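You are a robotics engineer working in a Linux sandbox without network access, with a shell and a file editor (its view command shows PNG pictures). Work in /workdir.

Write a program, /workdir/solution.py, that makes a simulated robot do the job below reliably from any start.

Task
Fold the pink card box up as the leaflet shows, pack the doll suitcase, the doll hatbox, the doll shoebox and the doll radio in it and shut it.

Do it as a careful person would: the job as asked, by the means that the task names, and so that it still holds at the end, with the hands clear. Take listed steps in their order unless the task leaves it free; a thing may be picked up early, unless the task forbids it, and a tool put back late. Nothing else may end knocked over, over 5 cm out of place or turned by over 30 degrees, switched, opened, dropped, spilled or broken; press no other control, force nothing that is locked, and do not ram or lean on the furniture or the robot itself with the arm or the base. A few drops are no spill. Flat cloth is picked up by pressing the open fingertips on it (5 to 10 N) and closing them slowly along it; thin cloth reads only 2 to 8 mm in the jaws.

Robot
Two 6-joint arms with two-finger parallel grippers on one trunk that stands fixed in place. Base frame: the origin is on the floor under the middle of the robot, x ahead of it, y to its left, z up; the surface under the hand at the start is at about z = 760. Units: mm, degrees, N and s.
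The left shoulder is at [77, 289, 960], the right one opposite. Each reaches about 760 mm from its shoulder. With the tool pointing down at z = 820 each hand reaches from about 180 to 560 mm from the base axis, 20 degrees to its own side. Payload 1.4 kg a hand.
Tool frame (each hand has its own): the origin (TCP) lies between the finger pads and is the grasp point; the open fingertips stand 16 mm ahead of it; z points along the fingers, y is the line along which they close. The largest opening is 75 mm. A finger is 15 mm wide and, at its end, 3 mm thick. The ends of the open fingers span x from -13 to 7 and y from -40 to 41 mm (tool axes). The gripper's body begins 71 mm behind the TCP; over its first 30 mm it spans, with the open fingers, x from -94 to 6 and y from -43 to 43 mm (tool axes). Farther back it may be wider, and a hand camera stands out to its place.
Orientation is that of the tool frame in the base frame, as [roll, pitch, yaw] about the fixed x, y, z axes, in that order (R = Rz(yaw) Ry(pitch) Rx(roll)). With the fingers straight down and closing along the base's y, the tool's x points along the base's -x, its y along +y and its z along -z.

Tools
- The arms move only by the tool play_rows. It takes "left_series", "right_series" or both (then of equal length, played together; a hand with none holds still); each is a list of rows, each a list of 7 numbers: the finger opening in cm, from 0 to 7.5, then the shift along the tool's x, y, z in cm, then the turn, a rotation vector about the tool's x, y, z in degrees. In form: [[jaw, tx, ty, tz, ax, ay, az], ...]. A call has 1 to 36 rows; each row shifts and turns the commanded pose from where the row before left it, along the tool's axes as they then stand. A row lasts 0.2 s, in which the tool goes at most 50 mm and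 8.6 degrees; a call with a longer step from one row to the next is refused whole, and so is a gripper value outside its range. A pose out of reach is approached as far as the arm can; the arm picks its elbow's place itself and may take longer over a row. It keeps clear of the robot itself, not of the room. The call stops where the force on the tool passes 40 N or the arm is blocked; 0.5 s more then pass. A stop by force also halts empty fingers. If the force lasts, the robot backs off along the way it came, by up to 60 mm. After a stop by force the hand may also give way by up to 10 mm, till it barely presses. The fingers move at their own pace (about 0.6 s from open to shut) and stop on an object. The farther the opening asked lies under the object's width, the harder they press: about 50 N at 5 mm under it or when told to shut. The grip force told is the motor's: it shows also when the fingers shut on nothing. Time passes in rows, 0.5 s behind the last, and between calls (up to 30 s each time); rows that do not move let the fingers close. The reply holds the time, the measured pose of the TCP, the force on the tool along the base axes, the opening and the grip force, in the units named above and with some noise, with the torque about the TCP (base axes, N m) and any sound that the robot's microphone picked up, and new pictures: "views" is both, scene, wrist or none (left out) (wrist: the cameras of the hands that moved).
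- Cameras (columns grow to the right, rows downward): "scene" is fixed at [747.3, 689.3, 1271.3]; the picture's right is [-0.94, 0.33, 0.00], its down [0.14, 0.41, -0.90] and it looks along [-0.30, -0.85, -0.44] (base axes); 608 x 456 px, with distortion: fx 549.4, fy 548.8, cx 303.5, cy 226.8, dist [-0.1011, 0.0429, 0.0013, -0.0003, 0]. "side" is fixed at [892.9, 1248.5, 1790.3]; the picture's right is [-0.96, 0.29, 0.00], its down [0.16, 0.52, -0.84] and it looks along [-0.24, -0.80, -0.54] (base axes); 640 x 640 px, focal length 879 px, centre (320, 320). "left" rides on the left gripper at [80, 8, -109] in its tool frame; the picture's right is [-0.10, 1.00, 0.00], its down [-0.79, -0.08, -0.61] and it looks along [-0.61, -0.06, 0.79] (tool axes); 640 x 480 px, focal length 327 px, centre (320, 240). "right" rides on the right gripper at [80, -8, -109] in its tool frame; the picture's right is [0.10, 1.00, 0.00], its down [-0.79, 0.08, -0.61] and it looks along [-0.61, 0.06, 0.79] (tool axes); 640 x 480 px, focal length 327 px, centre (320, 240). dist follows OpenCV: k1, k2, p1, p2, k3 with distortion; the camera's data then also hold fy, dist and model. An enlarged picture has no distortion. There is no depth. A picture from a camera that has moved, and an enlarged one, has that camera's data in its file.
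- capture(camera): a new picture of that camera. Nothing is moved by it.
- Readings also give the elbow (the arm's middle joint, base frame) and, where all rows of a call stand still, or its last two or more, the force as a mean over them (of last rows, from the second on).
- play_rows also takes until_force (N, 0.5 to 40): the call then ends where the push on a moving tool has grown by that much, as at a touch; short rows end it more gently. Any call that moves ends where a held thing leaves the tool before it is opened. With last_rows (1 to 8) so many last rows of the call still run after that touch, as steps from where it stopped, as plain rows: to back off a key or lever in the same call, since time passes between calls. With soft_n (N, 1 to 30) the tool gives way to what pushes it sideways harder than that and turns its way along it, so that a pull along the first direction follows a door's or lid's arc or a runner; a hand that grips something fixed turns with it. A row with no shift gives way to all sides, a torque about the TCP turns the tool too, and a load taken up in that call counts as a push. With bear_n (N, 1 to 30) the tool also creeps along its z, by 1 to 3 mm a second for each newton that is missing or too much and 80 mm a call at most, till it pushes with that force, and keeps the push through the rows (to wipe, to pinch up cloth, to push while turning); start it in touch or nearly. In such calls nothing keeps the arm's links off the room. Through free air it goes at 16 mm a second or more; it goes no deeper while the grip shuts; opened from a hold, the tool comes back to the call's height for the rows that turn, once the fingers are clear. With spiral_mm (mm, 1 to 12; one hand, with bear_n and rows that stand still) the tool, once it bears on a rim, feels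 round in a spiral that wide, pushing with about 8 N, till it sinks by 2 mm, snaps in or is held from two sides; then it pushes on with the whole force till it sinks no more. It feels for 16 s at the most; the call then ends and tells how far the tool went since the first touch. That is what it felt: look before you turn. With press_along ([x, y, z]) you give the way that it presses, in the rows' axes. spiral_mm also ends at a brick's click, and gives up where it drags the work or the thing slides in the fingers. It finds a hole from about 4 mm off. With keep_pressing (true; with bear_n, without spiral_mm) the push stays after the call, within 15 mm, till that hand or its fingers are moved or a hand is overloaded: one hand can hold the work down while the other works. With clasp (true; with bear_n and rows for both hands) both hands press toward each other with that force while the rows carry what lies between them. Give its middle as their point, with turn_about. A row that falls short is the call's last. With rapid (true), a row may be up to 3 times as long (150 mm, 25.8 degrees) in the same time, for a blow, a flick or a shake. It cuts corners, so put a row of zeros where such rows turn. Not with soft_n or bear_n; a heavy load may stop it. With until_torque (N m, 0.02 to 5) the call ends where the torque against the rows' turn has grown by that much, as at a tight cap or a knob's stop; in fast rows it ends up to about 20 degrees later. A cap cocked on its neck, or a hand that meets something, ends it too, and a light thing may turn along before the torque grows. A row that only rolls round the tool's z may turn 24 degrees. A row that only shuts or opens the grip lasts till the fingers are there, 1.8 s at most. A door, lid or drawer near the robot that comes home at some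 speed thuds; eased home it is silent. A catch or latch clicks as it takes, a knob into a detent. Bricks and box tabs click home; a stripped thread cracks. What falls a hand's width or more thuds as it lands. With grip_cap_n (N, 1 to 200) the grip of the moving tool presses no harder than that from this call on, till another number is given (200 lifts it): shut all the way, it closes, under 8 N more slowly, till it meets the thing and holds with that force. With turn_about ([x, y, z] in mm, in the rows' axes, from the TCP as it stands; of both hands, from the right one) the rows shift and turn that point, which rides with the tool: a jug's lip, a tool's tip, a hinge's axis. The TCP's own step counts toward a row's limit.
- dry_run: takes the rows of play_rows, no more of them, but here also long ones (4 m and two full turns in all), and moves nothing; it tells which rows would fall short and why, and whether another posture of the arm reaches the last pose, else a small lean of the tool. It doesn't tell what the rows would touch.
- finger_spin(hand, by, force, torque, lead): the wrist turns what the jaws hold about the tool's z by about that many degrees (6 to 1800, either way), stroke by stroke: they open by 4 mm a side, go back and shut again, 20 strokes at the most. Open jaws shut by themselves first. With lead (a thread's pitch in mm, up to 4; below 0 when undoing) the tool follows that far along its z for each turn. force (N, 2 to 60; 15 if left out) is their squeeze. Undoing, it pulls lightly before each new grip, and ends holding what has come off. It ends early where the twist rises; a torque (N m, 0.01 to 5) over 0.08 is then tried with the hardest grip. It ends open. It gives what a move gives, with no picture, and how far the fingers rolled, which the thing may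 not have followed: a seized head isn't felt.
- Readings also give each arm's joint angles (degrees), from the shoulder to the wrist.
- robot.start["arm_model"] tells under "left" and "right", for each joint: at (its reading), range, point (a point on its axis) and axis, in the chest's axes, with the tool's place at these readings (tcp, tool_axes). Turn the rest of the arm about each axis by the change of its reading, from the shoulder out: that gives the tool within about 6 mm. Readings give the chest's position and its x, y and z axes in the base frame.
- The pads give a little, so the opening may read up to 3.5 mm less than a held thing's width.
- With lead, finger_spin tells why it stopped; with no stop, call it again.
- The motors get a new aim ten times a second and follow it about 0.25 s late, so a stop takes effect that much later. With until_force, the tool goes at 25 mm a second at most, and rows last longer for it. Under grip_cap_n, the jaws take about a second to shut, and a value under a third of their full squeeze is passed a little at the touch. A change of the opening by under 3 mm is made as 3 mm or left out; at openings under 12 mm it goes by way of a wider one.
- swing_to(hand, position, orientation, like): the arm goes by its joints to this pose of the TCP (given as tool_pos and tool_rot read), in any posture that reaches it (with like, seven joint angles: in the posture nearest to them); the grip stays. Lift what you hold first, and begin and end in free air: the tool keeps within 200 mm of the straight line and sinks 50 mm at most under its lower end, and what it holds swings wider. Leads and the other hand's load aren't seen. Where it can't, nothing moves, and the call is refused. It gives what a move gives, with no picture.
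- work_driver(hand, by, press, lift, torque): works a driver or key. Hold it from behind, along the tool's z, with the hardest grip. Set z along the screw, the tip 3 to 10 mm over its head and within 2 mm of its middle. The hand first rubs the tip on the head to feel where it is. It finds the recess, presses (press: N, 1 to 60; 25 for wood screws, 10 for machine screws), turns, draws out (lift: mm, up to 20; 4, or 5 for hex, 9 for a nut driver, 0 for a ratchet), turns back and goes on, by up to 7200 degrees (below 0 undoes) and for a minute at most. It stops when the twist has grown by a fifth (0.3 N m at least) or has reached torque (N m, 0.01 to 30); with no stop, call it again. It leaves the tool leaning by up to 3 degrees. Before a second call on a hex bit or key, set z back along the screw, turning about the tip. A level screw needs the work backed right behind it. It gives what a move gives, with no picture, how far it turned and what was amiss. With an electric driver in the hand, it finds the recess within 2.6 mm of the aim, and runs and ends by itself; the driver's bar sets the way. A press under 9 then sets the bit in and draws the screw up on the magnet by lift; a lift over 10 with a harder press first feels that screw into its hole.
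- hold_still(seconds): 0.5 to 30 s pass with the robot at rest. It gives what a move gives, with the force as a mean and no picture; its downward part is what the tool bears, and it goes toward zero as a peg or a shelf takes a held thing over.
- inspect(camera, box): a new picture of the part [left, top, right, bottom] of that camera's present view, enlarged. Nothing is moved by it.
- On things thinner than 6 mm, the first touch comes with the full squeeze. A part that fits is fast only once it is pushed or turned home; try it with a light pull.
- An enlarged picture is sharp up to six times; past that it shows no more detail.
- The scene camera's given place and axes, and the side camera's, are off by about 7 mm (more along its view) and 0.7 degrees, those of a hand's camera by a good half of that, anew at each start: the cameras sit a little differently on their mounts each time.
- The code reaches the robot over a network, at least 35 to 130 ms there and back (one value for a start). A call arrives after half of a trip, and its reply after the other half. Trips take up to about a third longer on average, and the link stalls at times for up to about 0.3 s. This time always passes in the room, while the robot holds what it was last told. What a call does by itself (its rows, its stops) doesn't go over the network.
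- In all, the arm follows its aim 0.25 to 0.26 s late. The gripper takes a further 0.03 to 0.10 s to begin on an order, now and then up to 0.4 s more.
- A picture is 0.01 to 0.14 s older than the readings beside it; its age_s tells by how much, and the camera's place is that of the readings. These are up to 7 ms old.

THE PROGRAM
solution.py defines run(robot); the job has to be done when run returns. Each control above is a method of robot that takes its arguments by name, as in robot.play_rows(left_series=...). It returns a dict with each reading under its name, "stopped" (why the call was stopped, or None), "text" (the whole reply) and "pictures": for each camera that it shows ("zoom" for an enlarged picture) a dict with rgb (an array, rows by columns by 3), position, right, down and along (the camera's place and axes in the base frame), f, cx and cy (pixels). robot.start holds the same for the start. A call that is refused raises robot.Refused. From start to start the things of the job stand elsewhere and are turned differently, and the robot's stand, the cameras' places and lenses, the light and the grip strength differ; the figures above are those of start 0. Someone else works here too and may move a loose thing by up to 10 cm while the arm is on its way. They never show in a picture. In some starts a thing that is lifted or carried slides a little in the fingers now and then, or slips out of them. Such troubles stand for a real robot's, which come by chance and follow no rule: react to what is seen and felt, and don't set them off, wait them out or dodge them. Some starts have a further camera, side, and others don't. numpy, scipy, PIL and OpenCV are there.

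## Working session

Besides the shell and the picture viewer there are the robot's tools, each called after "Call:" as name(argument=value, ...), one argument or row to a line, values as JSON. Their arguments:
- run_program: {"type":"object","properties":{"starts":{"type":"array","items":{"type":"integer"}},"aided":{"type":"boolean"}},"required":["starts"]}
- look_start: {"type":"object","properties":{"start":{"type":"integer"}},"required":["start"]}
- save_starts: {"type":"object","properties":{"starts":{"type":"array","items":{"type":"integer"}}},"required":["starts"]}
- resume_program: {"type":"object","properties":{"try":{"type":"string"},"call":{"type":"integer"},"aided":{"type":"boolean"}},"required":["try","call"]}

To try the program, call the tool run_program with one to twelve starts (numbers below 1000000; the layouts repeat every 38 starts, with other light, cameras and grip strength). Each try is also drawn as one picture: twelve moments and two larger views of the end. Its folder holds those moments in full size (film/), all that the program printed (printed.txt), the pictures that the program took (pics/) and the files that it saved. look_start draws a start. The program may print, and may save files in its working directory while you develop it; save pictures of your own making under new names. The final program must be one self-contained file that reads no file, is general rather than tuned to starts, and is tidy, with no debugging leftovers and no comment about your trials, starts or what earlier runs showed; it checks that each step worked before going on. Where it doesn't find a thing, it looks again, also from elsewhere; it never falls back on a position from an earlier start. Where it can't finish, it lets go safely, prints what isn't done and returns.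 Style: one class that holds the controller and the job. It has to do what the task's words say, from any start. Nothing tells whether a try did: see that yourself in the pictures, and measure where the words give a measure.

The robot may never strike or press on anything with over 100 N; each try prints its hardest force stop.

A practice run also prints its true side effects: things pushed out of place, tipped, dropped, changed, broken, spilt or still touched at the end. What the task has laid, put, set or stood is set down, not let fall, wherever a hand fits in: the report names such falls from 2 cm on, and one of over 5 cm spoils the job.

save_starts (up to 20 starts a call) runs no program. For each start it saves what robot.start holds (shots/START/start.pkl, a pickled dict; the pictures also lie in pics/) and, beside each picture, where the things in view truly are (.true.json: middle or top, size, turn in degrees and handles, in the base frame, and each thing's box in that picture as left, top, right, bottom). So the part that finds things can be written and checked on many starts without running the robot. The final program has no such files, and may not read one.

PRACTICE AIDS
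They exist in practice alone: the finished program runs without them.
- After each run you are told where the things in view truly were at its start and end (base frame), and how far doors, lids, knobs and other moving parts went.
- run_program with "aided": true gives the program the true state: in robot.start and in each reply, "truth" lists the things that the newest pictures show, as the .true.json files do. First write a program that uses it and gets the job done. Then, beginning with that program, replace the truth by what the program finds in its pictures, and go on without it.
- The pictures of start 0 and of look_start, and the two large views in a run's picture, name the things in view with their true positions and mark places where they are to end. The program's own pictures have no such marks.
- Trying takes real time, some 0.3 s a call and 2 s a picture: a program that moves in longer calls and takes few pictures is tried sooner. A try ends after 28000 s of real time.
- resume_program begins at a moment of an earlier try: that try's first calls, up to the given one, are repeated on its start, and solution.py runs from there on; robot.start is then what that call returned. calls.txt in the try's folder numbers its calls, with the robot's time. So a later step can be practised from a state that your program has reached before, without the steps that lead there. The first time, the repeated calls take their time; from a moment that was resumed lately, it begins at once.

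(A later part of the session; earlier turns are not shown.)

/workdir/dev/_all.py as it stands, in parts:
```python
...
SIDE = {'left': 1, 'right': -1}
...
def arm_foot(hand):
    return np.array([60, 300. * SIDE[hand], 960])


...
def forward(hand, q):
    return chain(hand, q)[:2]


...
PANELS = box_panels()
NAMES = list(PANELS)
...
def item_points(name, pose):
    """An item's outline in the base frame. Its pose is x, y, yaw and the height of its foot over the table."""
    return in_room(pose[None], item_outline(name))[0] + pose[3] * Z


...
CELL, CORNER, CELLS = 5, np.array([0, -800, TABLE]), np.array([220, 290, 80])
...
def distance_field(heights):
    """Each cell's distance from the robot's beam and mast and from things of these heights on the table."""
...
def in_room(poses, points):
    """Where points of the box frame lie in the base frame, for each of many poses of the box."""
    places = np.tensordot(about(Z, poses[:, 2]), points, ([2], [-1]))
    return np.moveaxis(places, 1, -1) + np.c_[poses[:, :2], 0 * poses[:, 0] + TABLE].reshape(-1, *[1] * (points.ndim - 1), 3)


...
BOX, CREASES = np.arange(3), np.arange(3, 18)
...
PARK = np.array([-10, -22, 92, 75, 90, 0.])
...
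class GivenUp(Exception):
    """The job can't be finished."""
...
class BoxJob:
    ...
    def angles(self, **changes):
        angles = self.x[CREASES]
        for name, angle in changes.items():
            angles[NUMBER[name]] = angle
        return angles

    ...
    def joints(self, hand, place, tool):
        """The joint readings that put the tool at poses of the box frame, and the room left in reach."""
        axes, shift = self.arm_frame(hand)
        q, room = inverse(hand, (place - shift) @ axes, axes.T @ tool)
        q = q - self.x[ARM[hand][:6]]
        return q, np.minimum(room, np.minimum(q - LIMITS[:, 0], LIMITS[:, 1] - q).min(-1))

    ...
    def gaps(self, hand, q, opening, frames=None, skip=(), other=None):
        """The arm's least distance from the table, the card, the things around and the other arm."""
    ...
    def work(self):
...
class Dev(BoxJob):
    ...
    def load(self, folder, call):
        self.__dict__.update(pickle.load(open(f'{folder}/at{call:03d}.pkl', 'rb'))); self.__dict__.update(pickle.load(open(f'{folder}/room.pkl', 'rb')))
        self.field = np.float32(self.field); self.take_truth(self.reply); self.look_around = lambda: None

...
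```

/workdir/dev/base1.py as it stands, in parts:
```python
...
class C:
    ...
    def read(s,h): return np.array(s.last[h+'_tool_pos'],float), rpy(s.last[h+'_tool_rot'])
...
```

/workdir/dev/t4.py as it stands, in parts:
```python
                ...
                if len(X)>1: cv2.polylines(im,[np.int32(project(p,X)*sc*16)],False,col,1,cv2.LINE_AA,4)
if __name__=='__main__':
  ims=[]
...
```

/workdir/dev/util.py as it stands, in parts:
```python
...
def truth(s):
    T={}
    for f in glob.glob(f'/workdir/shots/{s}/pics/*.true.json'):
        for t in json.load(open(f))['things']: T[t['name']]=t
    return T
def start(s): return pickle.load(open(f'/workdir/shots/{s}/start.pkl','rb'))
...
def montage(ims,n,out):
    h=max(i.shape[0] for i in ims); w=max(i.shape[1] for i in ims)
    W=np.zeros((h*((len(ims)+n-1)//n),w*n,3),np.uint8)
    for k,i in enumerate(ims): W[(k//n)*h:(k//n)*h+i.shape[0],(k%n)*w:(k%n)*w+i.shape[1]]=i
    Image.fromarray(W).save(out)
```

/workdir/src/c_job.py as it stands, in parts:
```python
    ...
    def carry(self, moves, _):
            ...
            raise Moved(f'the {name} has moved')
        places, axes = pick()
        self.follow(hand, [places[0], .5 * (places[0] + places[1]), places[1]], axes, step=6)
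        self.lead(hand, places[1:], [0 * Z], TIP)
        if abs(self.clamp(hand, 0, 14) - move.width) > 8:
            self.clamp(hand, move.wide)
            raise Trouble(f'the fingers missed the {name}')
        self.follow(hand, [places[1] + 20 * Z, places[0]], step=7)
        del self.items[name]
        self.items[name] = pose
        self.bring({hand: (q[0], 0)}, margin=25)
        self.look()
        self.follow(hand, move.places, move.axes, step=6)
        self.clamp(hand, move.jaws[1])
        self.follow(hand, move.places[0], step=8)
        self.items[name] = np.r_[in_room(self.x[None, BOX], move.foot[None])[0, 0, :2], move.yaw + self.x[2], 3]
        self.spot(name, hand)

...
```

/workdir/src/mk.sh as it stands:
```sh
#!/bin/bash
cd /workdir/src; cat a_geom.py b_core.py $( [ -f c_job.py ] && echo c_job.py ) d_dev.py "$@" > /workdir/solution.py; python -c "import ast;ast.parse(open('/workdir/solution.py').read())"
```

```bash
cd /workdir; cat src/d_dev.py src/e19.py dev/off.py dev/lib.py dev/mkmaps.py
```

```text
import pickle, time, os, inspect, traceback
np.set_printoptions(precision=1, suppress=True, linewidth=220)
TRUE = {'front': 'front wall', 'top': 'wall top', 'inner': 'inner wall', 'back': 'back wall', 'lid': 'lid', 'flap': 'lid flap',
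        'sideR': 'right side', 'sideL': 'left side', 'earR': 'right front ear', 'earL': 'left front ear',
        'rearR': 'right back ear', 'rearL': 'left back ear', 'wingR': 'right lid wing', 'wingL': 'left lid wing'}
T0 = time.time()


def slim(p):
    return {k: (cv2.imencode('.png', v)[1] if k == 'rgb' else v) for k, v in p.items() if k != 'image'}


class Spy:
    def __init__(self, robot, job):
        self.robot, self.job, self.start = robot, job, robot.start

    def __getattr__(self, name):
        def call(**k):
            r = getattr(self.robot, name)(**k); j = self.job
            j.calls += 1; j.take_truth(r)
            if name == 'play_rows':
                ex = [l for l in r['text'].split('\n') if l and not l.startswith(('t:', 'left_', 'right_', 'chest')) and 'joints allow' not in l]
                if ex: j.say('   !!', j.calls, [e[:130] for e in ex], loud=not all(e.startswith('heard') for e in ex))
            return r
        return call


class Dev(BoxJob):
    cheat, record, quiet = True, True, True

    def __init__(self, robot):
        self.tr, self.calls, self.looks, self.shown = {}, 0, 0, {}
        super().__init__(Spy(robot, self))
        self.take_truth(robot.start)

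    def say(self, *a, loud=False):
        with open('log.txt', 'a') as f: print(*a, file=f)
        if loud or not self.quiet: print(*a)

    def trace(self, *a):
        self.say('     ', *a)

    def take_truth(self, reply):
        self.fresh = {t['name'].replace('pink card box', '').strip(): t for t in reply.get('truth', [])}
        self.tr.update(self.fresh)

    def ta(self):
        out = []
        for n, m in TRUE.items():
            if m in self.tr and abs(self.tr[m]['now'] - self.shown.get(n, 0)) > .9:
                self.shown[n] = self.tr[m]['now']; out.append(f"{n}={self.shown[n]:.0f}")
        if '' in self.tr and abs(self.tb() - self.shown.get('box', 0)).max() > 1.5:
            self.shown['box'] = self.tb(); out.append(f'box {self.tb()}')
        return ' '.join(out)

    def tb(self):
        t = self.tr['']; return np.array([*t['centre'][:2], t['yaw']])

    def true_angles(self):
        return np.array([self.tr[TRUE[n]]['now'] if TRUE.get(n) in self.tr else self.angle(n) for n in NAMES])

    def status(self, hand, tag='', tip=(0, 0, 15)):
        p, R = self.tool(hand); g, G = self.tool(hand, self.goal[hand])
        F = self.box_frame()[0].T @ np.array(self.reply[hand + '_contact_force'])
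        self.say(f'{self.calls:3d} {tag} tip', p + R @ tip, 'err', p + R @ tip - g - G @ tip, 'F', F, 'w', self.opening(hand), self.ta(), f"t={self.reply['t']:.0f}/{time.time() - T0:.0f}")

    def follow(self, hand, places, axes=None, jaws=None, forces=0., tip=(0, 0, 15), step=4, **options):
        who = inspect.stack()[1].function
        try: super().follow(hand, places, axes, jaws, forces, tip, step, **options)
        finally: self.status(hand, hand[0] + ' ' + who, tip)

    def choose(self, moves, busy=None):
        t = time.time(); r = super().choose(moves, busy); h, m, q, hold = r
        if inspect.stack()[1].function != 'can':
            self.say('   chose', h, 'q', q[1], f'lean {acos(-m.axes[1][2, 2]):.0f}', 'at', m.places[1], 'hold', hold and (hold.places[1], round(acos(-hold.axes[1][2, 2]))), f'{time.time() - t:.0f}s')
        return r

    def update(self, pictures, names):
        self.looks += 1
        if self.record:
            pickle.dump(dict(x=self.x, P=self.P, names=names, pics=[slim(p) for p in pictures], true=self.true_angles(), tb=self.tb() if '' in self.tr else None, white=self.white,
                             who=[f.function for f in inspect.stack()[2:4]], calls=self.calls), open(f'look{self.looks:03d}.pkl', 'wb'))
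        if not self.cheat:
            return super().update(pictures, names)
        if not hasattr(self, 'tb0'): self.tb0 = self.x[BOX] - self.tb()
        off = (self.x[BOX] - self.tb() - self.tb0 + 180) % 360 - 180
        if abs(off).max() > 4: self.x[BOX] -= off
        self.x[CREASES] = self.true_angles(); self.forget(CREASES, .5); self.doubt(BOX, [1, 1, .4])
        for p in pictures: self.study(p)
        self.say(f'   look {self.looks} box off', (self.x[BOX] - self.tb() - self.tb0 + 180) % 360 - 180, self.ta())
        self.x[CREASES] = self.true_angles()

    def slide(self, poses):
        self.say('   slide from', self.x[BOX], 'to', poses[-1], 'in', len(poses)); super().slide(poses)

    def advance(self, groups):
        self.save(f'at{self.calls:03d}.pkl')
        self.say(f'ADVANCE call {self.calls}', [s.name for s in groups[0]])
        try: super().advance(groups)
        except Trouble as e: self.say('TROUBLE', e); raise

    def save(self, name):
        if not self.record: return
        keep = {k: getattr(self, k) for k in ('x', 'P', 'aim', 'goal', 'jaw', 'items', 'calls', 'tr', 'force', 'hold', 'tb0', 'white', 'clicks', 'looks') if hasattr(self, k)}
        pickle.dump(keep, open(name, 'wb'))
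        if not os.path.exists('room.pkl'):
            pickle.dump(dict(field=np.float16(self.field), table=self.table, fixed={n: slim(p) | dict(rgb=p['rgb']) for n, p in self.fixed.items()}), open('room.pkl', 'wb'))

    def load(self, folder, call):
        self.__dict__.update(pickle.load(open(f'{folder}/at{call:03d}.pkl', 'rb'))); self.__dict__.update(pickle.load(open(f'{folder}/room.pkl', 'rb')))
        self.field = np.float32(self.field); self.take_truth(self.reply); self.look_around = lambda: None

    def go(self):
        try: self.work()
        except Exception: print(traceback.format_exc()[-900:])
        print(f"t={self.reply['t']:.0f} real {time.time() - T0:.0f} cpu {time.process_time():.0f}")


def run(robot):
    Dev(robot).go()
"""offline dry run: ideal robot, no physics"""
from lib import *
import _all,sys
class Ideal:
    def __init__(s,st):
        s.start=st; s.q={h:np.array(st[h+'_joint angles'])[[0,1,3,4,5,6]] for h in SIDE}; s.aim={h:forward(h,s.q[h]) for h in SIDE}; s.w={h:75. for h in SIDE}; s.n=0
    def play_rows(s,left_series=None,right_series=None,**k):
        r={'stopped':None,'text':''}; s.n+=1
        for h,rows in (('left',left_series),('right',right_series)):
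            for row in rows or []:
                p,R=s.aim[h]; s.aim[h]=(p+R@np.array(row[1:4])*10,R@turn(row[4:])); s.w[h]=row[0]*10
            s.q[h]=s.c.goal[h]
            r[h+'_joint angles']=np.insert(s.q[h],2,0); r[h+'_grip_width']=s.w[h]; r[h+'_contact_force']=[0,0,0]
        return r
def ideal(s):
    d=start(s); d['truth']=list(truth(s).values()); r=Ideal(d); c=Dev(r); r.c=c
    c.x[BOX]=c.tb(); c.dev_blocks(); c.status=lambda *a,**k:None
    return c
def setang(c,**k): c.x[CREASES]=c.angles(**k)
def why(c):
    """print why variants fail"""
    def options(hand, move, count):
        r=BoxJob.options(c,hand,move,count)
        q,room=c.joints(hand,move.places,move.axes); ok=np.nonzero(room.min(1)>5)[0][:60]
        print('  opt',hand,len(r[0]),'reach',(room.min(1)>5).sum(),'/',len(room), 'best',r[2][:1])
        if len(r[0])<12 and len(ok):
            for k,(jaw,shape) in enumerate(zip(move.jaws,move.shapes)):
                g=c.gaps(hand,q[ok,k],jaw,shape,skip=('arm',*move.skip))
                bad={n:(round(float(v.max()),1),round(float((v>(-3 if n in move.touch else 1.5)).mean()),2)) for n,v in g.items() if (v>(-3 if n in move.touch else 1.5)).mean()<.5}
                if bad: print('     key',k,bad)
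        elif len(ok)==0: print('     room per key',room.max(0).round(0))
        return r
    c.options=options
def loaded(s,path,**ang):
    c=ideal(s); c.load(path); c.dev_blocks(); r=c.robot; r.q=dict(c.goal); r.aim=dict(c.aim); r.w=dict(c.jaw)
    c.reply=dict(c.reply)
    for h in SIDE: c.reply[h+'_joint angles']=np.insert(c.goal[h],2,0); c.reply[h+'_grip_width']=c.jaw[h]
    setang(c,**ang); return c
def whyway(c):
    def bring(ends,margin=10):
        try: return BoxJob.bring(c,ends,margin)
        except Trouble:
            for h,(q,j) in ends.items():
                for tag,qq,jj in (('start',c.reading(h),c.jaw[h]),('end',q,j)):
                    g=c.gaps(h,qq,max(j,c.jaw[h])); print('   way',h,tag,qq.round(),{k:round(float(v)) for k,v in g.items() if v<15})
            raise
    c.bring=bring
import sys,types,numpy as np,pickle,cv2,os
from util import start,truth,montage,loadpic,glob
src=''.join(open('/workdir/src/'+f).read() for f in ('a_geom.py','b_core.py','c_job.py','d_dev.py') if os.path.exists('/workdir/src/'+f))
open('/workdir/dev/_all.py','w').write(src)
from _all import *
def fake(s):
    d=start(s); d['truth']=list(truth(s).values())
    return Dev(types.SimpleNamespace(start=d))
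from sv import *
import _all
def cloth(s):
    c=fake(s); p=c.develop('side',c.reply['pictures']['side']); v=c.view(p); im=lookup(v,v.image,GROUND+2*Z)
    m=(im[...,2]>im[...,0]*1.1)&(im[...,1]>im[...,0]*1.05)&(im[...,0]>.6*im[...,2])&(im[...,0]>60)
    T=truth(s); tray=np.mean([T['doll '+n]['centre'] for n in ITEMS],0)
    m&=(np.linalg.norm(GROUND-tray,axis=-1)<480)&(GROUND[...,0]>tray[0])&(GROUND[...,1]>tray[1]-330)
    lab,n=ndimage.label(grown(m,2,-4,2)); k=np.bincount(lab.ravel())[1:].argmax()+1
    return GROUND[lab==k].mean(0),(lab==k).sum()
x,P,al,tr=pickle.load(open('/tmp/cal13.pkl','rb')); c=fake(13); c.x=x
for p in al: p['image']=np.float32(p['image'])
c.find_items(al); keep={}; df=_all.distance_field
_all.distance_field=lambda h:(keep.update(h=h),df(h))[1]
c.map_room(al); H=keep['h']; tray=np.mean([p[:2] for p in c.items.values()],0)
H[np.linalg.norm(GROUND[...,:2]-tray,axis=-1)<150]=0
ref=cloth(13)[0]; SQ=(3,5,10,16,20,27,29,36); ims=[]
B,o=c.box_frame(); tie=B@[-200,180,0]+o
for s in range(38):
    at,n=cloth(s); R=about(Z,-45. if s in SQ else 0.); G=(GROUND-at)@R.T+ref
    h=H[cells(G[...,:2])]*((G[...,0]>60)&(G[...,1]>-795))
    T=truth(s); its={n:np.r_[T['doll '+n]['centre'][:2],T['doll '+n]['yaw'],4.] for n in ITEMS}
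    tc=np.mean([p[:2] for p in its.values()],0); L=(GROUND-np.r_[tc,0])@about(Z,its['suitcase'][2]-4)
    h=np.where((abs(L[...,0])<106)&(abs(L[...,1])<96),12,h)
    edge=(G[...,:2]-[326,115])@unit(np.array([1.,-1.]))
    t=T['pink card box']; pose=np.r_[t['centre'][:2],t['yaw']]; cp=in_room(pose[None],card_points(c.shape()))[0]
    card=np.zeros(h.shape); card[cells(cp[:,:2])]=1; card=grown(card,4,-4); h=h*(card==0)
    tab=((edge>0)&(grown(h>0,4)==0)&(np.linalg.norm(G-tie,axis=-1)>45)&(GROUND[...,0]>185)|(grown(card,5)>0))&(h==0)
    pickle.dump((h,inside(tab),its),open(f'/workdir/dev/maps/{s}.pkl','wb'))
    im=cv2.applyColorMap(np.uint8(np.clip(h/330,0,1)*255),cv2.COLORMAP_TURBO)[...,::-1].copy(); im[tab]=90; im[card>0]=(255,150,170); im[:36,73:247]//=2
    im=im[190:10:-1,250:30:-1].copy(); cv2.putText(im,f'{s} {n}',(2,12),0,.45,(255,255,255)); ims.append(im)
montage(ims,7,'/workdir/m1.png')
```

```bash
cd /workdir/dev; cp off.py off_old.py; cat > off.py <<'EOF'
"""offline dry run: ideal robot, no physics"""
from lib import *
import _all,sys,time,inspect,traceback
class Ideal:
    def __init__(s,st):
        s.start=st; s.q={h:np.array(st[h+'_joint angles'])[[0,1,3,4,5,6]] for h in SIDE}; s.w={h:75. for h in SIDE}; s.n=0; s.t=0
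    def play_rows(s,left_series=None,right_series=None,**k):
        r={'stopped':None,'text':''}; s.n+=1; s.t+=.6+.2*len(left_series or right_series)
        for h,rows in (('left',left_series),('right',right_series)):
            for row in rows or []: s.w[h]=row[0]*10
            s.q[h]=s.c.goal[h]
            r[h+'_joint angles']=np.insert(s.q[h],2,0); r[h+'_grip_width']=s.w[h]; r[h+'_contact_force']=[0,0,0]
        return r
class Off(BoxJob):
    verbose=True
    def __init__(c,s):
        d=start(s); r=Ideal(d); super().__init__(r); r.c=c; c.s=s; c.log=[]
        t=truth(s)['pink card box']; c.x[BOX]=[*t['centre'][:2],t['yaw']]
        h,c.table,c.items=pickle.load(open(f'/workdir/dev/maps/{s}.pkl','rb')); c.field=distance_field(h); c.h=h
        c.t0=time.time()
    def say(c,*a):
        c.log.append(' '.join(map(str,a)))
        if c.verbose: print(*a,flush=True)
    def trace(c,*a):
        if a[0]=='STEP': c.step=a[1]
    def look_around(c):
        for h in SIDE: c.goal[h]=PARK; c.aim[h]=forward(h,PARK); c.robot.q[h]=PARK
        c.reply=c.robot.play_rows(left_series=[[7.5,0,0,0,0,0,0]])
    def look(c,**e):
        c.x[CREASES]=c.angles(**e); c.robot.t+=1
        if e: c.say(f'  {c.step}', 'ok', c.last, f't={c.robot.t:.0f} real {time.time()-c.t0:.0f}')
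        if e.get('top')==89: c.clicks=2
    def choose(c,moves,busy=None):
        r=super().choose(moves,busy); c.last=r[0]; return r
    def spot(c,*a,**k): return True
    def clamp(c,hand,jaw,force=200):
        w=super().clamp(hand,jaw,force); f=inspect.stack()[1].frame.f_locals
        return f['move'].width if jaw==0 and hasattr(f.get('move'),'width') else w
    def carry(c,moves,t):
        super().carry(moves,t); c.say('  carried',moves[0].item,c.last, f't={c.robot.t:.0f} real {time.time()-c.t0:.0f}')
    def slide(c,poses):
        c.say('  slide from',c.x[BOX],'to',poses[-1],'in',len(poses),f'real {time.time()-c.t0:.0f}'); super().slide(poses)
    def advance(c,groups):
        try: super().advance(groups)
        except Trouble as e: c.say('  TROUBLE',[s.name for s in groups[0]],e); c.nt=getattr(c,'nt',0)+1
        if getattr(c,'nt',0)>2: raise GivenUp('too many troubles')
def setang(c,**k): c.x[CREASES]=c.angles(**k)
def why(c):
    """print why variants fail"""
    def options(hand, move, count):
        r=BoxJob.options(c,hand,move,count)
        q,room=c.joints(hand,move.places,move.axes); ok=np.nonzero(room.min(1)>5)[0][:60]
        print('  opt',hand,len(r[0]),'reach',(room.min(1)>5).sum(),'/',len(room), 'best',r[2][:1])
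        if len(r[0])<12 and len(ok):
            for k,(jaw,shape) in enumerate(zip(move.jaws,move.shapes)):
                g=c.gaps(hand,q[ok,k],jaw,shape,skip=('arm',*move.skip))
                bad={n:(round(float(v.max()),1),round(float((v>(-3 if n in move.touch else 1.5)).mean()),2)) for n,v in g.items() if (v>(-3 if n in move.touch else 1.5)).mean()<.5}
                if bad: print('     key',k,bad)
        elif len(ok)==0: print('     room per key',room.max(0).round(0))
        return r
    c.options=options
def draw(c,extra=()):
    im=cv2.applyColorMap(np.uint8(np.clip(c.h/330,0,1)*255),cv2.COLORMAP_TURBO)[...,::-1].copy(); im[c.table>0]=90; im[:36,73:247]//=2
    im=cv2.resize(im,None,fx=3,fy=3,interpolation=cv2.INTER_NEAREST)
    px=lambda p:np.int32(((p[...,:2]-CORNER[:2])/CELL*3+1)[...,::-1])
    for pose,col in [(c.x[BOX],(255,150,170)),*[(e,(0,255,0)) for e in extra]]:
        fr=c.shape()
        for k,n in enumerate(NAMES):
            o=PANELS[n][3]@fr[0][k][:,:2].T+fr[1][k]; cv2.polylines(im,[px(in_room(np.array([pose]),o)[0])],True,col,1)
    for n,p in c.items.items(): cv2.polylines(im,[px(item_points(n,p))],True,(255,255,0),1)
    for h in SIDE: cv2.circle(im,px(arm_foot(h)).tolist(),5,(255,0,0),-1)
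    im=im[570:0:-1,780:90:-1].copy(); cv2.putText(im,str(c.s),(2,22),0,.8,(255,255,255)); return im
if __name__=='__main__':
    for s in map(int,sys.argv[1:]):
        c=Off(s); print('== layout',s,c.x[BOX],flush=True)
        try: c.work()
        except Exception: print(traceback.format_exc()[-1200:])
        pickle.dump((c.x,c.items,c.log),open(f'/tmp/off{s}.pkl','wb'))
EOF
export OMP_NUM_THREADS=1 OPENBLAS_NUM_THREADS=1; timeout 550 python off.py 25
```

```text
== layout 25 [ 397. -119. -125.]
  sideL ok left t=27 real 1
  sideL ok left t=48 real 1
  sideR ok right t=79 real 2
  sideR ok right t=99 real 2
  rearL ok right t=127 real 3
  rearR ok right t=152 real 4
  earL ok left t=173 real 5
  earR ok right t=201 real 6
  front ok right t=237 real 8
  inner ok left t=274 real 9
  tabs ok right t=295 real 9
  slide from [ 397. -119. -125.] to [ 479.6 -219.6   35. ] in 17 real 16
  wingL ok right t=365 real 21
  wingL ok right t=382 real 21
  wingR ok left t=405 real 22
  wingR ok left t=421 real 22
  flap ok left t=457 real 23
  flap ok left t=472 real 23
  slide from [ 479.6 -219.6   35. ] to [380.1   2.2 215. ] in 18 real 33
  slide from [380.1   2.2 215. ] to [395.6 -24.9 565. ] in 2 real 42
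  slide from [395.6 -24.9 565. ] to [377.6  -6.9 565. ] in 1 real 51
  back ok right t=576 real 51
  carried suitcase left t=614 real 52
  carried hatbox left t=645 real 52
  carried shoebox left t=673 real 52
  carried radio left t=700 real 52
  slide from [377.6  -6.9 565. ] to [409.9  29.1 875. ] in 5 real 55
  lid ok left t=751 real 56
  lid ok left t=775 real 56
the box is folded, packed and shut
```

```bash
cd /workdir/dev; cat > offall.sh <<'EOF'
#!/bin/bash
export OMP_NUM_THREADS=1 OPENBLAS_NUM_THREADS=1
python -c "import lib"
for s in ${@:-$(seq 0 37)}; do echo $s; done | xargs -P2 -I{} sh -c 'python off.py {} > /tmp/off{}.txt 2>&1'
EOF
chmod +x offall.sh
sed -i 's#^open(.\/workdir/dev/_all.py.,.w.).write(src)#if open("/workdir/dev/_all.py").read()!=src: open("/workdir/dev/_all.py","w").write(src)#' lib.py; cat lib.py
cat > offsum.py <<'EOF'
import re,sys
for s in (map(int,sys.argv[1:]) if sys.argv[1:] else range(38)):
    try: L=open(f'/tmp/off{s}.txt').read().split('\n')
    except: continue
    o=[]
    for l in L:
        w=l.split()
        if not w: continue
        if w[0]=='slide': x=f'>{w[w.index("in")+1]}'
        elif len(w)>1 and w[1]=='ok': x=w[0][:2]+w[0][-1]*(w[0][-1] in 'LR')
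        elif w[0]=='carried': x='P'
        elif w[0]=='TROUBLE': x='!'+l.split(']')[1][5:19].replace(' ','_')
        elif w[0]=='Traceback': x='CRASH'
        elif l.startswith('the box is'): x='DONE'
        else: continue
        if not o or x!=o[-1] or x[0] in 'P>': o.append(x)
    t=re.findall(r't=(\d+) real (\d+)','\n'.join(L))
    print(s,' '.join(o),t[-1] if t else '')
EOF
./offall.sh; python offsum.py
```

```text
import sys,types,numpy as np,pickle,cv2,os
from util import start,truth,montage,loadpic,glob
src=''.join(open('/workdir/src/'+f).read() for f in ('a_geom.py','b_core.py','c_job.py','d_dev.py') if os.path.exists('/workdir/src/'+f))
if open("/workdir/dev/_all.py").read()!=src: open("/workdir/dev/_all.py","w").write(src)
from _all import *
def fake(s):
    d=start(s); d['truth']=list(truth(s).values())
    return Dev(types.SimpleNamespace(start=d))
0 siL siR reL reR eaL eaR fr >5 in ta wiR fl >5 wiL ba P P P P li DONE ('731', '20')
1 siL siR reL reR eaL >4 eaR fr in ta >16 wiL wiR fl >17 ba P P P P li DONE ('787', '35')
2 siL siR reL reR eaR >6 eaL fr in ta >18 wiL wiR fl >17 ba P P P P li DONE ('736', '33')
3 siL siR reR eaL eaR reL fr >6 in ta >13 wiL wiR fl >10 ba P P P P li DONE ('756', '28')
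4 siL siR reL reR eaL eaR fr in ta >20 wiL wiR fl >21 ba P P P P li DONE ('770', '35')
5 siL siR reL reR eaL eaR fr in ta wiL >7 wiR fl >16 >1 ba P P P >3 P P P li DONE ('889', '36')
6 siL siR reL reR eaL !box_has_no_pla ('190', '4')
7 siL siR reL reR eaL >5 eaR fr in ta wiR >18 wiL fl >20 >1 ba P P P P >16 li DONE ('873', '52')
8 siL siR reL reR !box_has_no_pla eaL !box_has_no_pla ('182', '4')
9 siL siR reL reR eaL !box_has_no_pla ('178', '6')
10 siL siR reR eaL reL eaR fr in ta >15 wiL wiR fl >6 ba P P P P li DONE ('750', '28')
11 siL >3 siR reL reR eaL >3 eaR fr in ta >3 wiL wiR fl ba P P P P >15 li DONE ('809', '34')
12 siL siR reL reR eaL eaR fr in ta CRASH ('306', '8')
13 siL siR reL reR eaL !box_has_no_pla ('182', '5')
14 siL siR reL reR eaL >5 eaR fr in ta fl wiL >6 wiR >6 ba P P P P li DONE ('762', '33')
15 siL siR reL reR eaL eaR fr CRASH ('240', '5')
16 siL siR reL reR eaL eaR fr >5 in ta fl >12 wiL wiR >11 >3 >10 ba P P P P >4 li DONE ('831', '49')
17 siL >3 siR reL reR eaL >3 eaR fr in ta >12 wiL wiR fl >17 ba P P P P >16 li DONE ('823', '41')
18 siL siR reL reR eaL !box_has_no_pla ('196', '5')
19 siL siR reL reR eaL >6 eaR fr in ta wiL fl CRASH ('438', '19')
20 siL siR reL reR eaL eaR fr >19 in ta wiR !box_has_no_pla ('375', '12')
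21 siL >1 siR reL reR eaL >6 eaR fr in ta !box_has_no_pla ('376', '20')
22 siL siR reL reR eaL eaR fr in ta CRASH ('293', '7')
23 siL siR reL reR eaL !box_has_no_pla ('187', '5')
24 siL siR reL reR eaL eaR fr >8 in ta fl >15 wiL wiR >15 >1 ba P P P P li DONE ('763', '33')
25 siL siR reL reR eaL eaR fr in ta >17 wiL wiR fl >18 >2 >1 ba P P P P >5 li DONE ('775', '58')
26 siL siR reL reR eaL !box_has_no_pla ('187', '5')
27 siL siR reL reR eaL eaR fr in ta >13 wiL wiR fl >16 ba P P P P li DONE ('704', '26')
28 siL siR reL reR eaL eaR fr in ta >17 wiL wiR fl >13 >3 ba P P P >3 P P CRASH ('746', '51')
29 siL siR reL reR eaL eaR fr >4 in ta fl >13 wiL wiR >9 ba P P P P li DONE ('728', '25')
30 siL siR reL reR eaL eaR fr CRASH ('227', '6')
31 siL siR reL reR eaL eaR fr >2 in ta >17 wiL wiR fl >17 ba P P P P li DONE ('789', '40')
32 siL siR reL reR eaL eaR fr in ta wiR fl >4 wiL >2 >4 >2 >1 >4 >4 >1 ba P P P P li DONE ('776', '76')
33 siL siR reL reR eaL eaR fr in ta wiL wiR fl ba P P P P >2 li DONE ('698', '15')
34 siL siR reL reR eaL eaR fr in ta wiR fl >3 wiL ba P P P P li DONE ('685', '18')
35 siL siR reL reR eaL eaR fr >6 in ta wiL wiR fl ba P P P P li DONE ('722', '18')
36 siR >3 siL reL reR eaL eaR fr in ta wiR >14 wiL fl >13 ba P P P P li DONE ('723', '35')
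37 siL siR reL reR eaL >3 eaR fr >3 in ta wiL >16 wiR fl >16 ba P P P P >5 li DONE ('818', '54')
```

```bash
cd /workdir/dev; tail -n 5 /tmp/off28.txt /tmp/off19.txt; cat > t60.py <<'EOF'
from off import *
ims=[]
for s in map(int,sys.argv[1:]):
    c=Off(s); c.x,c.items,_=pickle.load(open(f'/tmp/off{s}.pkl','rb')); ims.append(cv2.resize(draw(c),None,fx=.7,fy=.7,interpolation=cv2.INTER_AREA))
montage(ims,3,'/workdir/m1.png')
EOF
python t60.py 6 8 13 20 21 12 15 22 19
```

```text
==> /tmp/off28.txt <==
  File "/workdir/dev/_all.py", line 1732, in chances
    if not hasattr(moves[0], 'region'):
                   ~~~~~^^^
IndexError: list index out of range


==> /tmp/off19.txt <==
  File "/workdir/dev/_all.py", line 1732, in chances
    if not hasattr(moves[0], 'region'):
                   ~~~~~^^^
IndexError: list index out of range
```

View /workdir/m1.png

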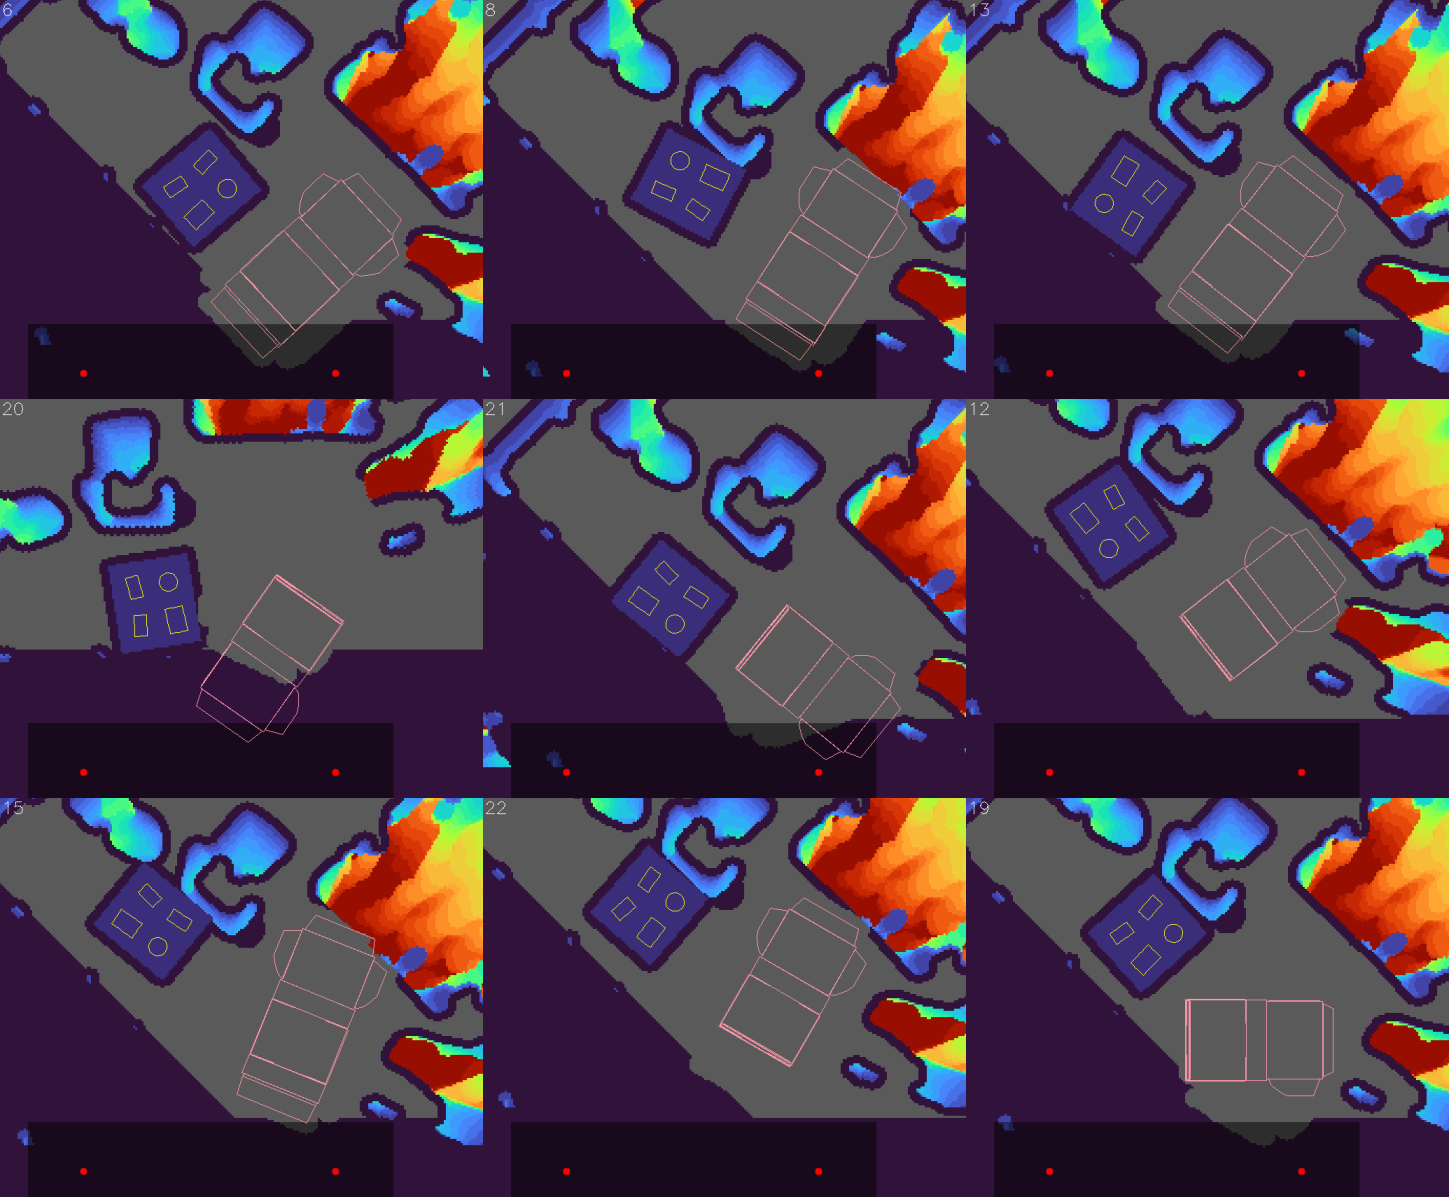

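```bash
cd /workdir/src; python - <<'EOF'
s=open('c_job.py').read()
s=s.replace("""        if not hasattr(moves[0], 'region'):
            return chance""","""        if not any(hasattr(move, 'region') for move in moves):
            return chance""")
s=s.replace("""        del self.items[name]
        self.items[name] = pose
""","")
open('c_job.py','w').write(s)
EOF
./mk.sh e19.py
```

```text
(no output)
```

Call:
run_program(
  starts=[33],
  aided=true,
)

```text
start 33: the program ran to its end; ended at 294 s after 157 calls; force stops 3, the hardest at 45 N; side effects: none; picture: runs/059_start33/film.png
truly, at the start (base frame, mm): pink card box middle [340.0, -101.0, 761.0], turned -162.0 degrees; doll suitcase middle [494.0, 196.0, 773.0], turned -100.0 degrees; pink card box inside top [341.0, -102.0, 763.0], turned -162.0 degrees; doll hatbox middle [475.0, 107.0, 773.0], turned -104.0 degrees; doll shoebox middle [577.0, 175.0, 773.0], turned -111.0 degrees; doll radio middle [554.0, 86.0, 772.0], turned -98.0 degrees; pink card box right side middle [226.0, -138.0, 761.0], turned to 0.0 degrees (shut 90.0, open 0.0); pink card box back wall middle [370.0, -192.0, 761.0], turned to -0.0 degrees (shut 90.0, open 0.0); pink card box front wall middle [311.0, -10.0, 761.0], turned to -0.0 degrees (shut 90.0, open 0.0); pink card box wall top middle [303.0, 16.0, 761.0], turned to -0.0 degrees (shut 90.0, open 0.0); pink card box right back ear middle [255.0, -228.0, 761.0], turned to 0.0 degrees (shut 90.0, open 0.0); pink card box right front ear middle [196.0, -45.0, 761.0], turned to -0.0 degrees (shut 90.0, open 0.0); pink card box left side middle [455.0, -64.0, 761.0], turned to 0.0 degrees (shut 90.0, open 0.0); pink card box inner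 wall middle [294.0, 42.0, 761.0], turned to 0.0 degrees (shut 90.0, open 0.0); pink card box left back ear middle [484.0, -155.0, 761.0], turned to 0.0 degrees (shut 90.0, open 0.0); pink card box left front ear middle [425.0, 29.0, 761.0], turned to -0.0 degrees (shut 90.0, open 0.0)
truly, at the end (base frame, mm): pink card box middle [426.0, -84.0, 762.0], turned -148.0 degrees; doll suitcase middle [517.0, 223.0, 773.0], turned -106.0 degrees; pink card box inside top [426.0, -85.0, 764.0], turned -148.0 degrees; doll hatbox middle [490.0, 135.0, 773.0], turned -109.0 degrees; doll shoebox middle [598.0, 194.0, 773.0], turned -117.0 degrees; doll radio middle [567.0, 108.0, 772.0], turned -104.0 degrees; red dress doll right leg middle [274.0, -474.0, 858.0], turned to 66.0 degrees (shut 0.0, open 90.0); red dress doll middle [284.0, -508.0, 858.0], turned -141.0 degrees; red dress doll left leg middle [278.0, -474.0, 837.0], turned to 25.0 degrees (shut 0.0, open 90.0); red dress doll head middle [288.0, -529.0, 870.0], turned to 0.3 degrees (shut 0.0, open 50.0); toy swing middle [282.0, -495.0, 865.0], turned -125.0 degrees; red dress doll left arm middle [269.0, -514.0, 849.0], turned to 44.2 degrees (shut 0.0, open 170.0); swing seat middle [280.0, -483.0, 829.0], turned to 5.1 degrees (shut 0.0, open 45.0); pink card box right back ear middle [375.0, -222.0, 783.0], turned to -33.1 degrees (shut 90.0, open 0.0); pink card box right lid wing middle [431.0, -303.0, 763.0], turned to 0.0 degrees (shut 90.0, open 0.0); pink card box right side middle [339.0, -137.0, 787.0], turned to 77.4 degrees (shut 90.0, open 0.0)
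truly, parts that move: pink card box right side turns from 90 (shut) to 0 (open) degrees: 0 at the start, 0 to 153.6 on the way, 77.4 at the end; pink card box back wall turns from 90 (shut) to 0 (open) degrees: -0 at the start, -0 to -0 on the way, -0 at the end; pink card box front wall turns from 90 (shut) to 0 (open) degrees: -0 at the start, -0 to 0.1 on the way, 0.1 at the end; pink card box wall top turns from 90 (shut) to 0 (open) degrees: -0 at the start, -0 to -0 on the way, 0 at the end; pink card box right back ear turns from 90 (shut) to 0 (open) degrees: 0 at the start, -57.5 to 0 on the way, -33.1 at the end; pink card box right front ear turns from 90 (shut) to 0 (open) degrees: -0 at the start, -57.2 to -0 on the way, -30.2 at the end; pink card box left side turns from 90 (shut) to 0 (open) degrees: 0 at the start, 0 to 161.7 on the way, 86.2 at the end; pink card box inner wall turns from 90 (shut) to 0 (open) degrees: 0 at the start, 0 to 0 on the way, 0 at the end
 4 at its end (1 is at the shoulder); short by 7.0 m']
the right arm was stopped: out of reach
   !! 56 ['right hand out of reach, approached as far as the arm can: row 2 (row 2: joint 4 at its end (1 is at the shoulder); short by 8.0 m']
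   !! 97 ['stops so far: 1, the hardest at 45 N', 'stopped in row 9 (right hand): the force on the tool passed its limit at 45 N (the readings are from after the stop); the commande']
   !! 98 ['stops so far: 1, the hardest at 45 N']
   !! 103 ['stops so far: 1, the hardest at 45 N']
   !! 108 ['stops so far: 1, the hardest at 45 N']
   !! 109 ['stops so far: 1, the hardest at 45 N']
   !! 110 ['stops so far: 1, the hardest at 45 N']
   !! 111 ['stops so far: 1, the hardest at 45 N']
   !! 112 ['stops so far: 1, the hardest at 45 N']
   !! 113 ['stops so far: 1, the hardest at 45 N']
   !! 118 ['stops so far: 1, the hardest at 45 N']
   !! 119 ['stops so far: 1, the hardest at 45 N']
   !! 120 ['stops so far: 1, the hardest at 45 N']
   !! 125 ['stops so far: 1, the hardest at 45 N']
   !! 126 ['stops so far: 1, the hardest at 45 N']
   !! 127 ['stops so far: 1, the hardest at 45 N']
   !! 128 ['stops so far: 1, the hardest at 45 N']
   !! 129 ['stops so far: 2, the hardest at 45 N', 'stopped in row 6 (right hand): the force on the tool passed its limit at 41 N (the readings are from after the stop); the commande']
   !! 130 ['stops so far: 2, the hardest at 45 N']
   !! 135 ['stops so far: 2, the hardest at 45 N']
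   !! 140 ['stops so far: 2, the hardest at 45 N']
   !! 141 ['stops so far: 2, the hardest at 45 N']
   !! 142 ['stops so far: 2, the hardest at 45 N']
   !! 143 ['stops so far: 2, the hardest at 45 N']
   !! 144 ['stops so far: 3, the hardest at 45 N', 'stopped in row 6 (right hand): the force on the tool passed its limit at 42 N (the readings are from after the stop); the commande']
   !! 145 ['stops so far: 3, the hardest at 45 N']
the sideR did not come right
   !! 150 ['stops so far: 3, the hardest at 45 N']
   !! 151 ['stops so far: 3, the hardest at 45 N']
   !! 152 ['stops so far: 3, the hardest at 45 N']
   !! 153 ['stops so far: 3, the hardest at 45 N']
   !! 154 ['stops so far: 3, the hardest at 45 N']
   !! 155 ['stops so far: 3, the hardest at 45 N']
   !! 156 ['stops so far: 3, the hardest at 45 N']
   !! 157 ['stops so far: 3, the hardest at 45 N']
not done: sideR, rearL, rearR, earL, earR, front, inner, tabs, wingL, wingR, flap, back, suitcase, hatbox, shoebox, radio, lid
t=294 real 490 cpu 23
```

```bash
cd /workdir/runs/059_start33; ls | head -40; grep -v "stops so far: ., the hardest at 4. N'\]" log.txt | cut -c1-200
```

```text
at039.pkl
at060.pkl
at076.pkl
at102.pkl
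at117.pkl
at134.pkl
at149.pkl
calls.txt
film
film.png
log.txt
look001.pkl
look002.pkl
look003.pkl
look004.pkl
look005.pkl
look006.pkl
look007.pkl
look008.pkl
look009.pkl
look010.pkl
look011.pkl
look012.pkl
look013.pkl
pics
printed.txt
room.pkl
solution.py
ADVANCE call 39 ['sideL', 'sideR']
      STEP sideL
   chose right q [25.2 56.7 67.6 62.  87.6 97.8] lean 6 at [-121.2   -3.6   18.4] hold (array([ 17.9, -31.4,  18.7]), 31) 1s
   look 1 box off [ 0.1  0.2 -0.1] box [ 340. -101. -162.]
 46 l pin tip [ 12.1 -43.6  -5.4] err [  0.5 -12.3  -7.4] F [ 4.8 -0.5 26.2] w 0.0  t=104/129
 47 r break_crease tip [-149.2   -0.2    0.9] err [ 0.4 -1.3  2.4] F [-0.8 -0.2  2.9] w 60.0  t=106/133
 48 r break_crease tip [-138.2   -1.6    0.2] err [11.  -1.4 -0.7] F [-12.7  -0.7   3.5] w 61.2  t=108/136
 49 r break_crease tip [-69.2   2.4  24.9] err [ 51.9   4.  -12.1] F [-1.7 -0.2 -0.2] w 60.0 sideL=12 t=114/151
   !! 50 ['right hand out of reach, approached as far as the arm can: row 9 (row 9: joint 4 at its end (1 is at the shoulder); short by 7.0 m']
 50 r break_crease tip [-117.9    1.6   34.8] err [0. 0. 0.] F [3.8 0.7 0.2] w 60.0  t=117/156
TROUBLE the right arm was stopped: out of reach
 51 l withdraw tip [ 11.9 -29.8   6.3] err [-2.   7.7  9.3] F [ 1.7 -0.9  4.3] w 0.0  t=119/160
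 53 l withdraw tip [ 22.7 -46.2  78.1] err [ 0.9  0.4 -0.8] F [-1.4  1.7 -1.5] w 14.1 box [ 339.  -99. -162.] t=123/167
 54 r withdraw tip [-90.3  -2.5  43.6] err [-0.3 -0.  -0.7] F [3.1 0.1 0.5] w 60.0  t=124/168
   !! 56 ['right hand out of reach, approached as far as the arm can: row 2 (row 2: joint 4 at its end (1 is at the shoulder); short by 8.0 m']
 56 r withdraw tip [-89.4  -2.1  43.4] err [-0. -0.  0.] F [ 2.7 -0.3  0.4] w 74.1  t=126/170
   look 2 box off [-0.9 -0.1 -0.1] 
ADVANCE call 60 ['sideL', 'sideR']
      STEP sideL
   chose right q [25.6 57.5 65.2 64.6 91.2 98.4] lean 7 at [-121.4    4.7   18.8] hold (array([ 38.4, -40. ,  19.5]), 27) 1s
   look 3 box off [-0.9 -0.3 -0. ] 
 67 l pin tip [ 36.9 -52.6  -5.9] err [  2.4 -12.9  -7.9] F [ 4.  -1.  24.8] w 0.0  t=134/185
 68 l pin tip [ 37.7 -49.6  -2.4] err [ 3.2 -9.8 -4.4] F [ 0.5 -1.1 22.8] w 0.0  t=135/187
 69 r fold_flat tip [-147.9    0.5    0.5] err [1.7 1.6 1.5] F [1.8 1.6 3.9] w 60.0  t=137/190
 71 r fold_flat tip [-67.2   2.5   3. ] err [ 7.3  3.6 -1. ] F [-9.4  0.1 35.1] w 30.0 sideL=162 earL=-79 rearL=-79 t=147/211
 72 r fold_flat tip [-140.    -0.2   62.5] err [ 2.9  0.9 -4.5] F [ 0.5 -0.2 -1.9] w 29.6 sideL=86 earL=-40 rearL=-40 t=153/226
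   look 4 box off [ 0.2 -0.4 -0.2] 
ADVANCE call 76 ['sideR']
      STEP sideR
   chose right q [ 11.9  10.4 153.8  14.1  72.7  84.7] lean 17 at [121.   36.1  18.7] hold (array([-58.5, -18.5,  19.4]), 10) 1s
 77 l unpin tip [ 35.5 -40.9  33.8] err [ 0.9 -1.1 -1.2] F [ 0.5  0.2 -0.6] w 0.0  t=157/234
   look 5 box off [ 0.2 -0.5 -0.1] 
 85 l pin tip [-52.7 -24.2  -3. ] err [ 6.1 -1.4 -5. ] F [-3.5  2.7 26. ] w 0.0  t=170/250
 86 r break_crease tip [155.1  37.8   0.9] err [5.5 1.3 2.4] F [0.4 1.1 7.1] w 59.7  t=173/254
 87 r break_crease tip [140.1  40.    1.6] err [-15.    2.2   0.7] F [ 9.5 -0.3 -1.1] w 60.8  t=174/257
 88 r break_crease tip [75.5 47.5 48.5] err [-47.4   7.5  10.1] F [ 0.4 -0.2 -0.1] w 59.7 sideR=6 t=181/271
 89 r break_crease tip [150.2  38.3  35.6] err [1.  2.3 0.9] F [-0.5  1.1 -0.5] w 59.7  t=184/277
   look 6 box off [-0.2 -0.3 -0.2] 
 94 l pin tip [-58.  -23.7  -0.6] err [-0.2 -0.7 -2.7] F [ 0.3  0.1 21.1] w 0.0  t=185/281
 95 r fold_flat tip [152.2  38.7   0.8] err [2.6 2.1 1.8] F [1.2 0.5 1.7] w 59.7  t=187/285
   !! 97 ['stops so far: 1, the hardest at 45 N', 'stopped in row 9 (right hand): the force on the tool passed its limit at 45 N (the readings are from after the stop); the commande']
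 97 r fold_flat tip [84.6 33.1 22.8] err [ 0. -0.  0.] F [0.8 0.2 3.3] w 30.0 sideR=130 earR=-24 rearR=-20 box [ 350.  -98. -160.] t=197/306
 98 r fold_flat tip [136.4  42.5  57.5] err [ -7.    6.1 -10.6] F [-0.2  0.1 -0.7] w 30.0 sideR=76 rearR=-21 box [ 360.  -98. -159.] t=202/318
   look 7 box off [-0.3 -0.4  0.3] 
ADVANCE call 102 ['sideR']
      STEP sideR
   chose right q [ 16.8  12.1 149.   14.8  76.6  86.3] lean 14 at [121.6  16.8  19.4] hold (array([-58.5, -18.5,  19.4]), 10) 1s
   look 8 box off [-0.5 -0.7  0.4] 
108 l pin tip [-36.4 -24.2   3. ] err [3.5 1.8 1. ] F [-4.4  4.6  7. ] w 0.0 sideR=79 t=206/330
109 l pin tip [-40.8 -25.1   3.3] err [-0.9  0.9  1.4] F [ 1.  -1.8  3.3] w 0.0  t=207/332
110 r fold_flat tip [143.9  27.4   0. ] err [-5.7  8.9  1. ] F [ 4.9  6.5 25.7] w 60.0  t=209/335
112 r fold_flat tip [50.5 50.3 -7.2] err [-24.1  31.9 -11.1] F [11.1 -0.7 34.6] w 30.0 earL=-30 box [ 419.  -83. -152.] t=218/362
113 r fold_flat tip [137.   28.   55.9] err [ -5.9   9.6 -11. ] F [-0.3 -1.1 -1.1] w 30.0 sideR=64 earR=-10 earL=-31 rearR=-11 box [ 395.  -94. -152.] t=225/373
   look 9 box off [ 0.1 -0.3 -0.3] 
ADVANCE call 117 ['sideR']
      STEP sideR
   chose right q [ 21.8  15.1 140.   19.2  88.4  85. ] lean 7 at [121.7   6.5  19. ] hold (array([-49.2, -33.6,  19.7]), 23) 1s
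118 l unpin tip [-10.7 -13.6 103.9] err [-2.1 20.2 69.2] F [ 0.1  0.3 -1.4] w 0.0  t=229/380
   look 10 box off [-0.3 -0.5 -0.4] 
125 l pin tip [-37.8 -54.    0.9] err [  9.2 -19.   -1.1] F [-4.   2.1  6.1] w 0.0 sideR=68 t=235/388
126 l pin tip [-43.  -53.7   2.2] err [  4.  -18.7   0.2] F [0.3 0.6 2.2] w 0.0 sideR=70 earR=-12 rearR=-13 t=236/390
127 r fold_flat tip [143.8  10.2  -0.4] err [-5.8 10.2  0.6] F [ 3.6  1.7 18.3] w 59.7  t=238/394
   !! 129 ['stops so far: 2, the hardest at 45 N', 'stopped in row 6 (right hand): the force on the tool passed its limit at 41 N (the readings are from after the stop); the commande']
129 r fold_flat tip [52.5 10.7 14.5] err [0. 0. 0.] F [0.7 0.1 4.2] w 29.6 sideR=154 earR=-57 rearR=-58 box [ 420.  -83. -149.] t=247/419
130 r fold_flat tip [139.2   4.5  53.7] err [ -2.1   3.5 -10.6] F [ 0.4  0.9 -1. ] w 29.6 sideR=81 earR=-32 rearR=-35 box [ 397.  -91. -147.] t=253/432
   look 11 box off [ 0.1 -0.5 -0.1] 
ADVANCE call 134 ['sideR']
      STEP sideR
   chose right q [ 20.9  17.4 137.2  20.8  86.   78.8] lean 7 at [121.5  -5.   18.9] hold (array([-49.2, -33.6,  19.7]), 23) 1s
   look 12 box off [ 0.  -0.5 -0.1] 
140 l pin tip [-44.6 -47.9   1.9] err [  2.  -18.6   0. ] F [-4.6  4.1  6.3] w 0.0  t=257/441
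141 l pin tip [-48.1 -47.7   2.6] err [ -1.5 -18.4   0.7] F [-1.   1.8  0.3] w 0.0  t=258/443
142 r fold_flat tip [150.7   3.3  -0.7] err [1.1 3.7 0.3] F [ 3.5  1.3 17.4] w 59.7  t=259/447
   !! 144 ['stops so far: 3, the hardest at 45 N', 'stopped in row 6 (right hand): the force on the tool passed its limit at 42 N (the readings are from after the stop); the commande']
144 r fold_flat tip [57.7  6.7 12.8] err [-0.  0.  0.] F [0.9 0.8 4.2] w 30.4 sideR=146 earR=-38 earL=-19 rearR=-38 box [ 431.  -78. -149.] t=269/467
145 r fold_flat tip [138.4   0.6  55.8] err [-3.3  1.  -9.6] F [ 0.1  0.3 -1.4] w 30.0 sideR=77 earR=-30 earL=-31 rearR=-33 box [ 426.  -84. -148.] t=274/476
   look 13 box off [-0.5 -0.5 -0.2] 
ADVANCE call 149 ['sideR']
150 l withdraw tip [-18.2 -25.1  79.3] err [-1.6 24.5 72.9] F [ 0.6 -0.6 -1.1] w 0.0 rearL=-39 t=277/479
152 l withdraw tip [-22.9 -39.8 170.1] err [-0.8 15.3 80. ] F [ 1.7 -2.9 -1.4] w 14.1  t=281/482
153 r withdraw tip [131.9  -9.9  55.8] err [-5.   0.8 -6. ] F [0.1 0.5 1.4] w 30.0  t=282/483
155 r withdraw tip [140.1 -12.7 136.7] err [-1.5 -1.7 -9.5] F [ 0.4  0.8 -0.7] w 44.1  t=286/485
```

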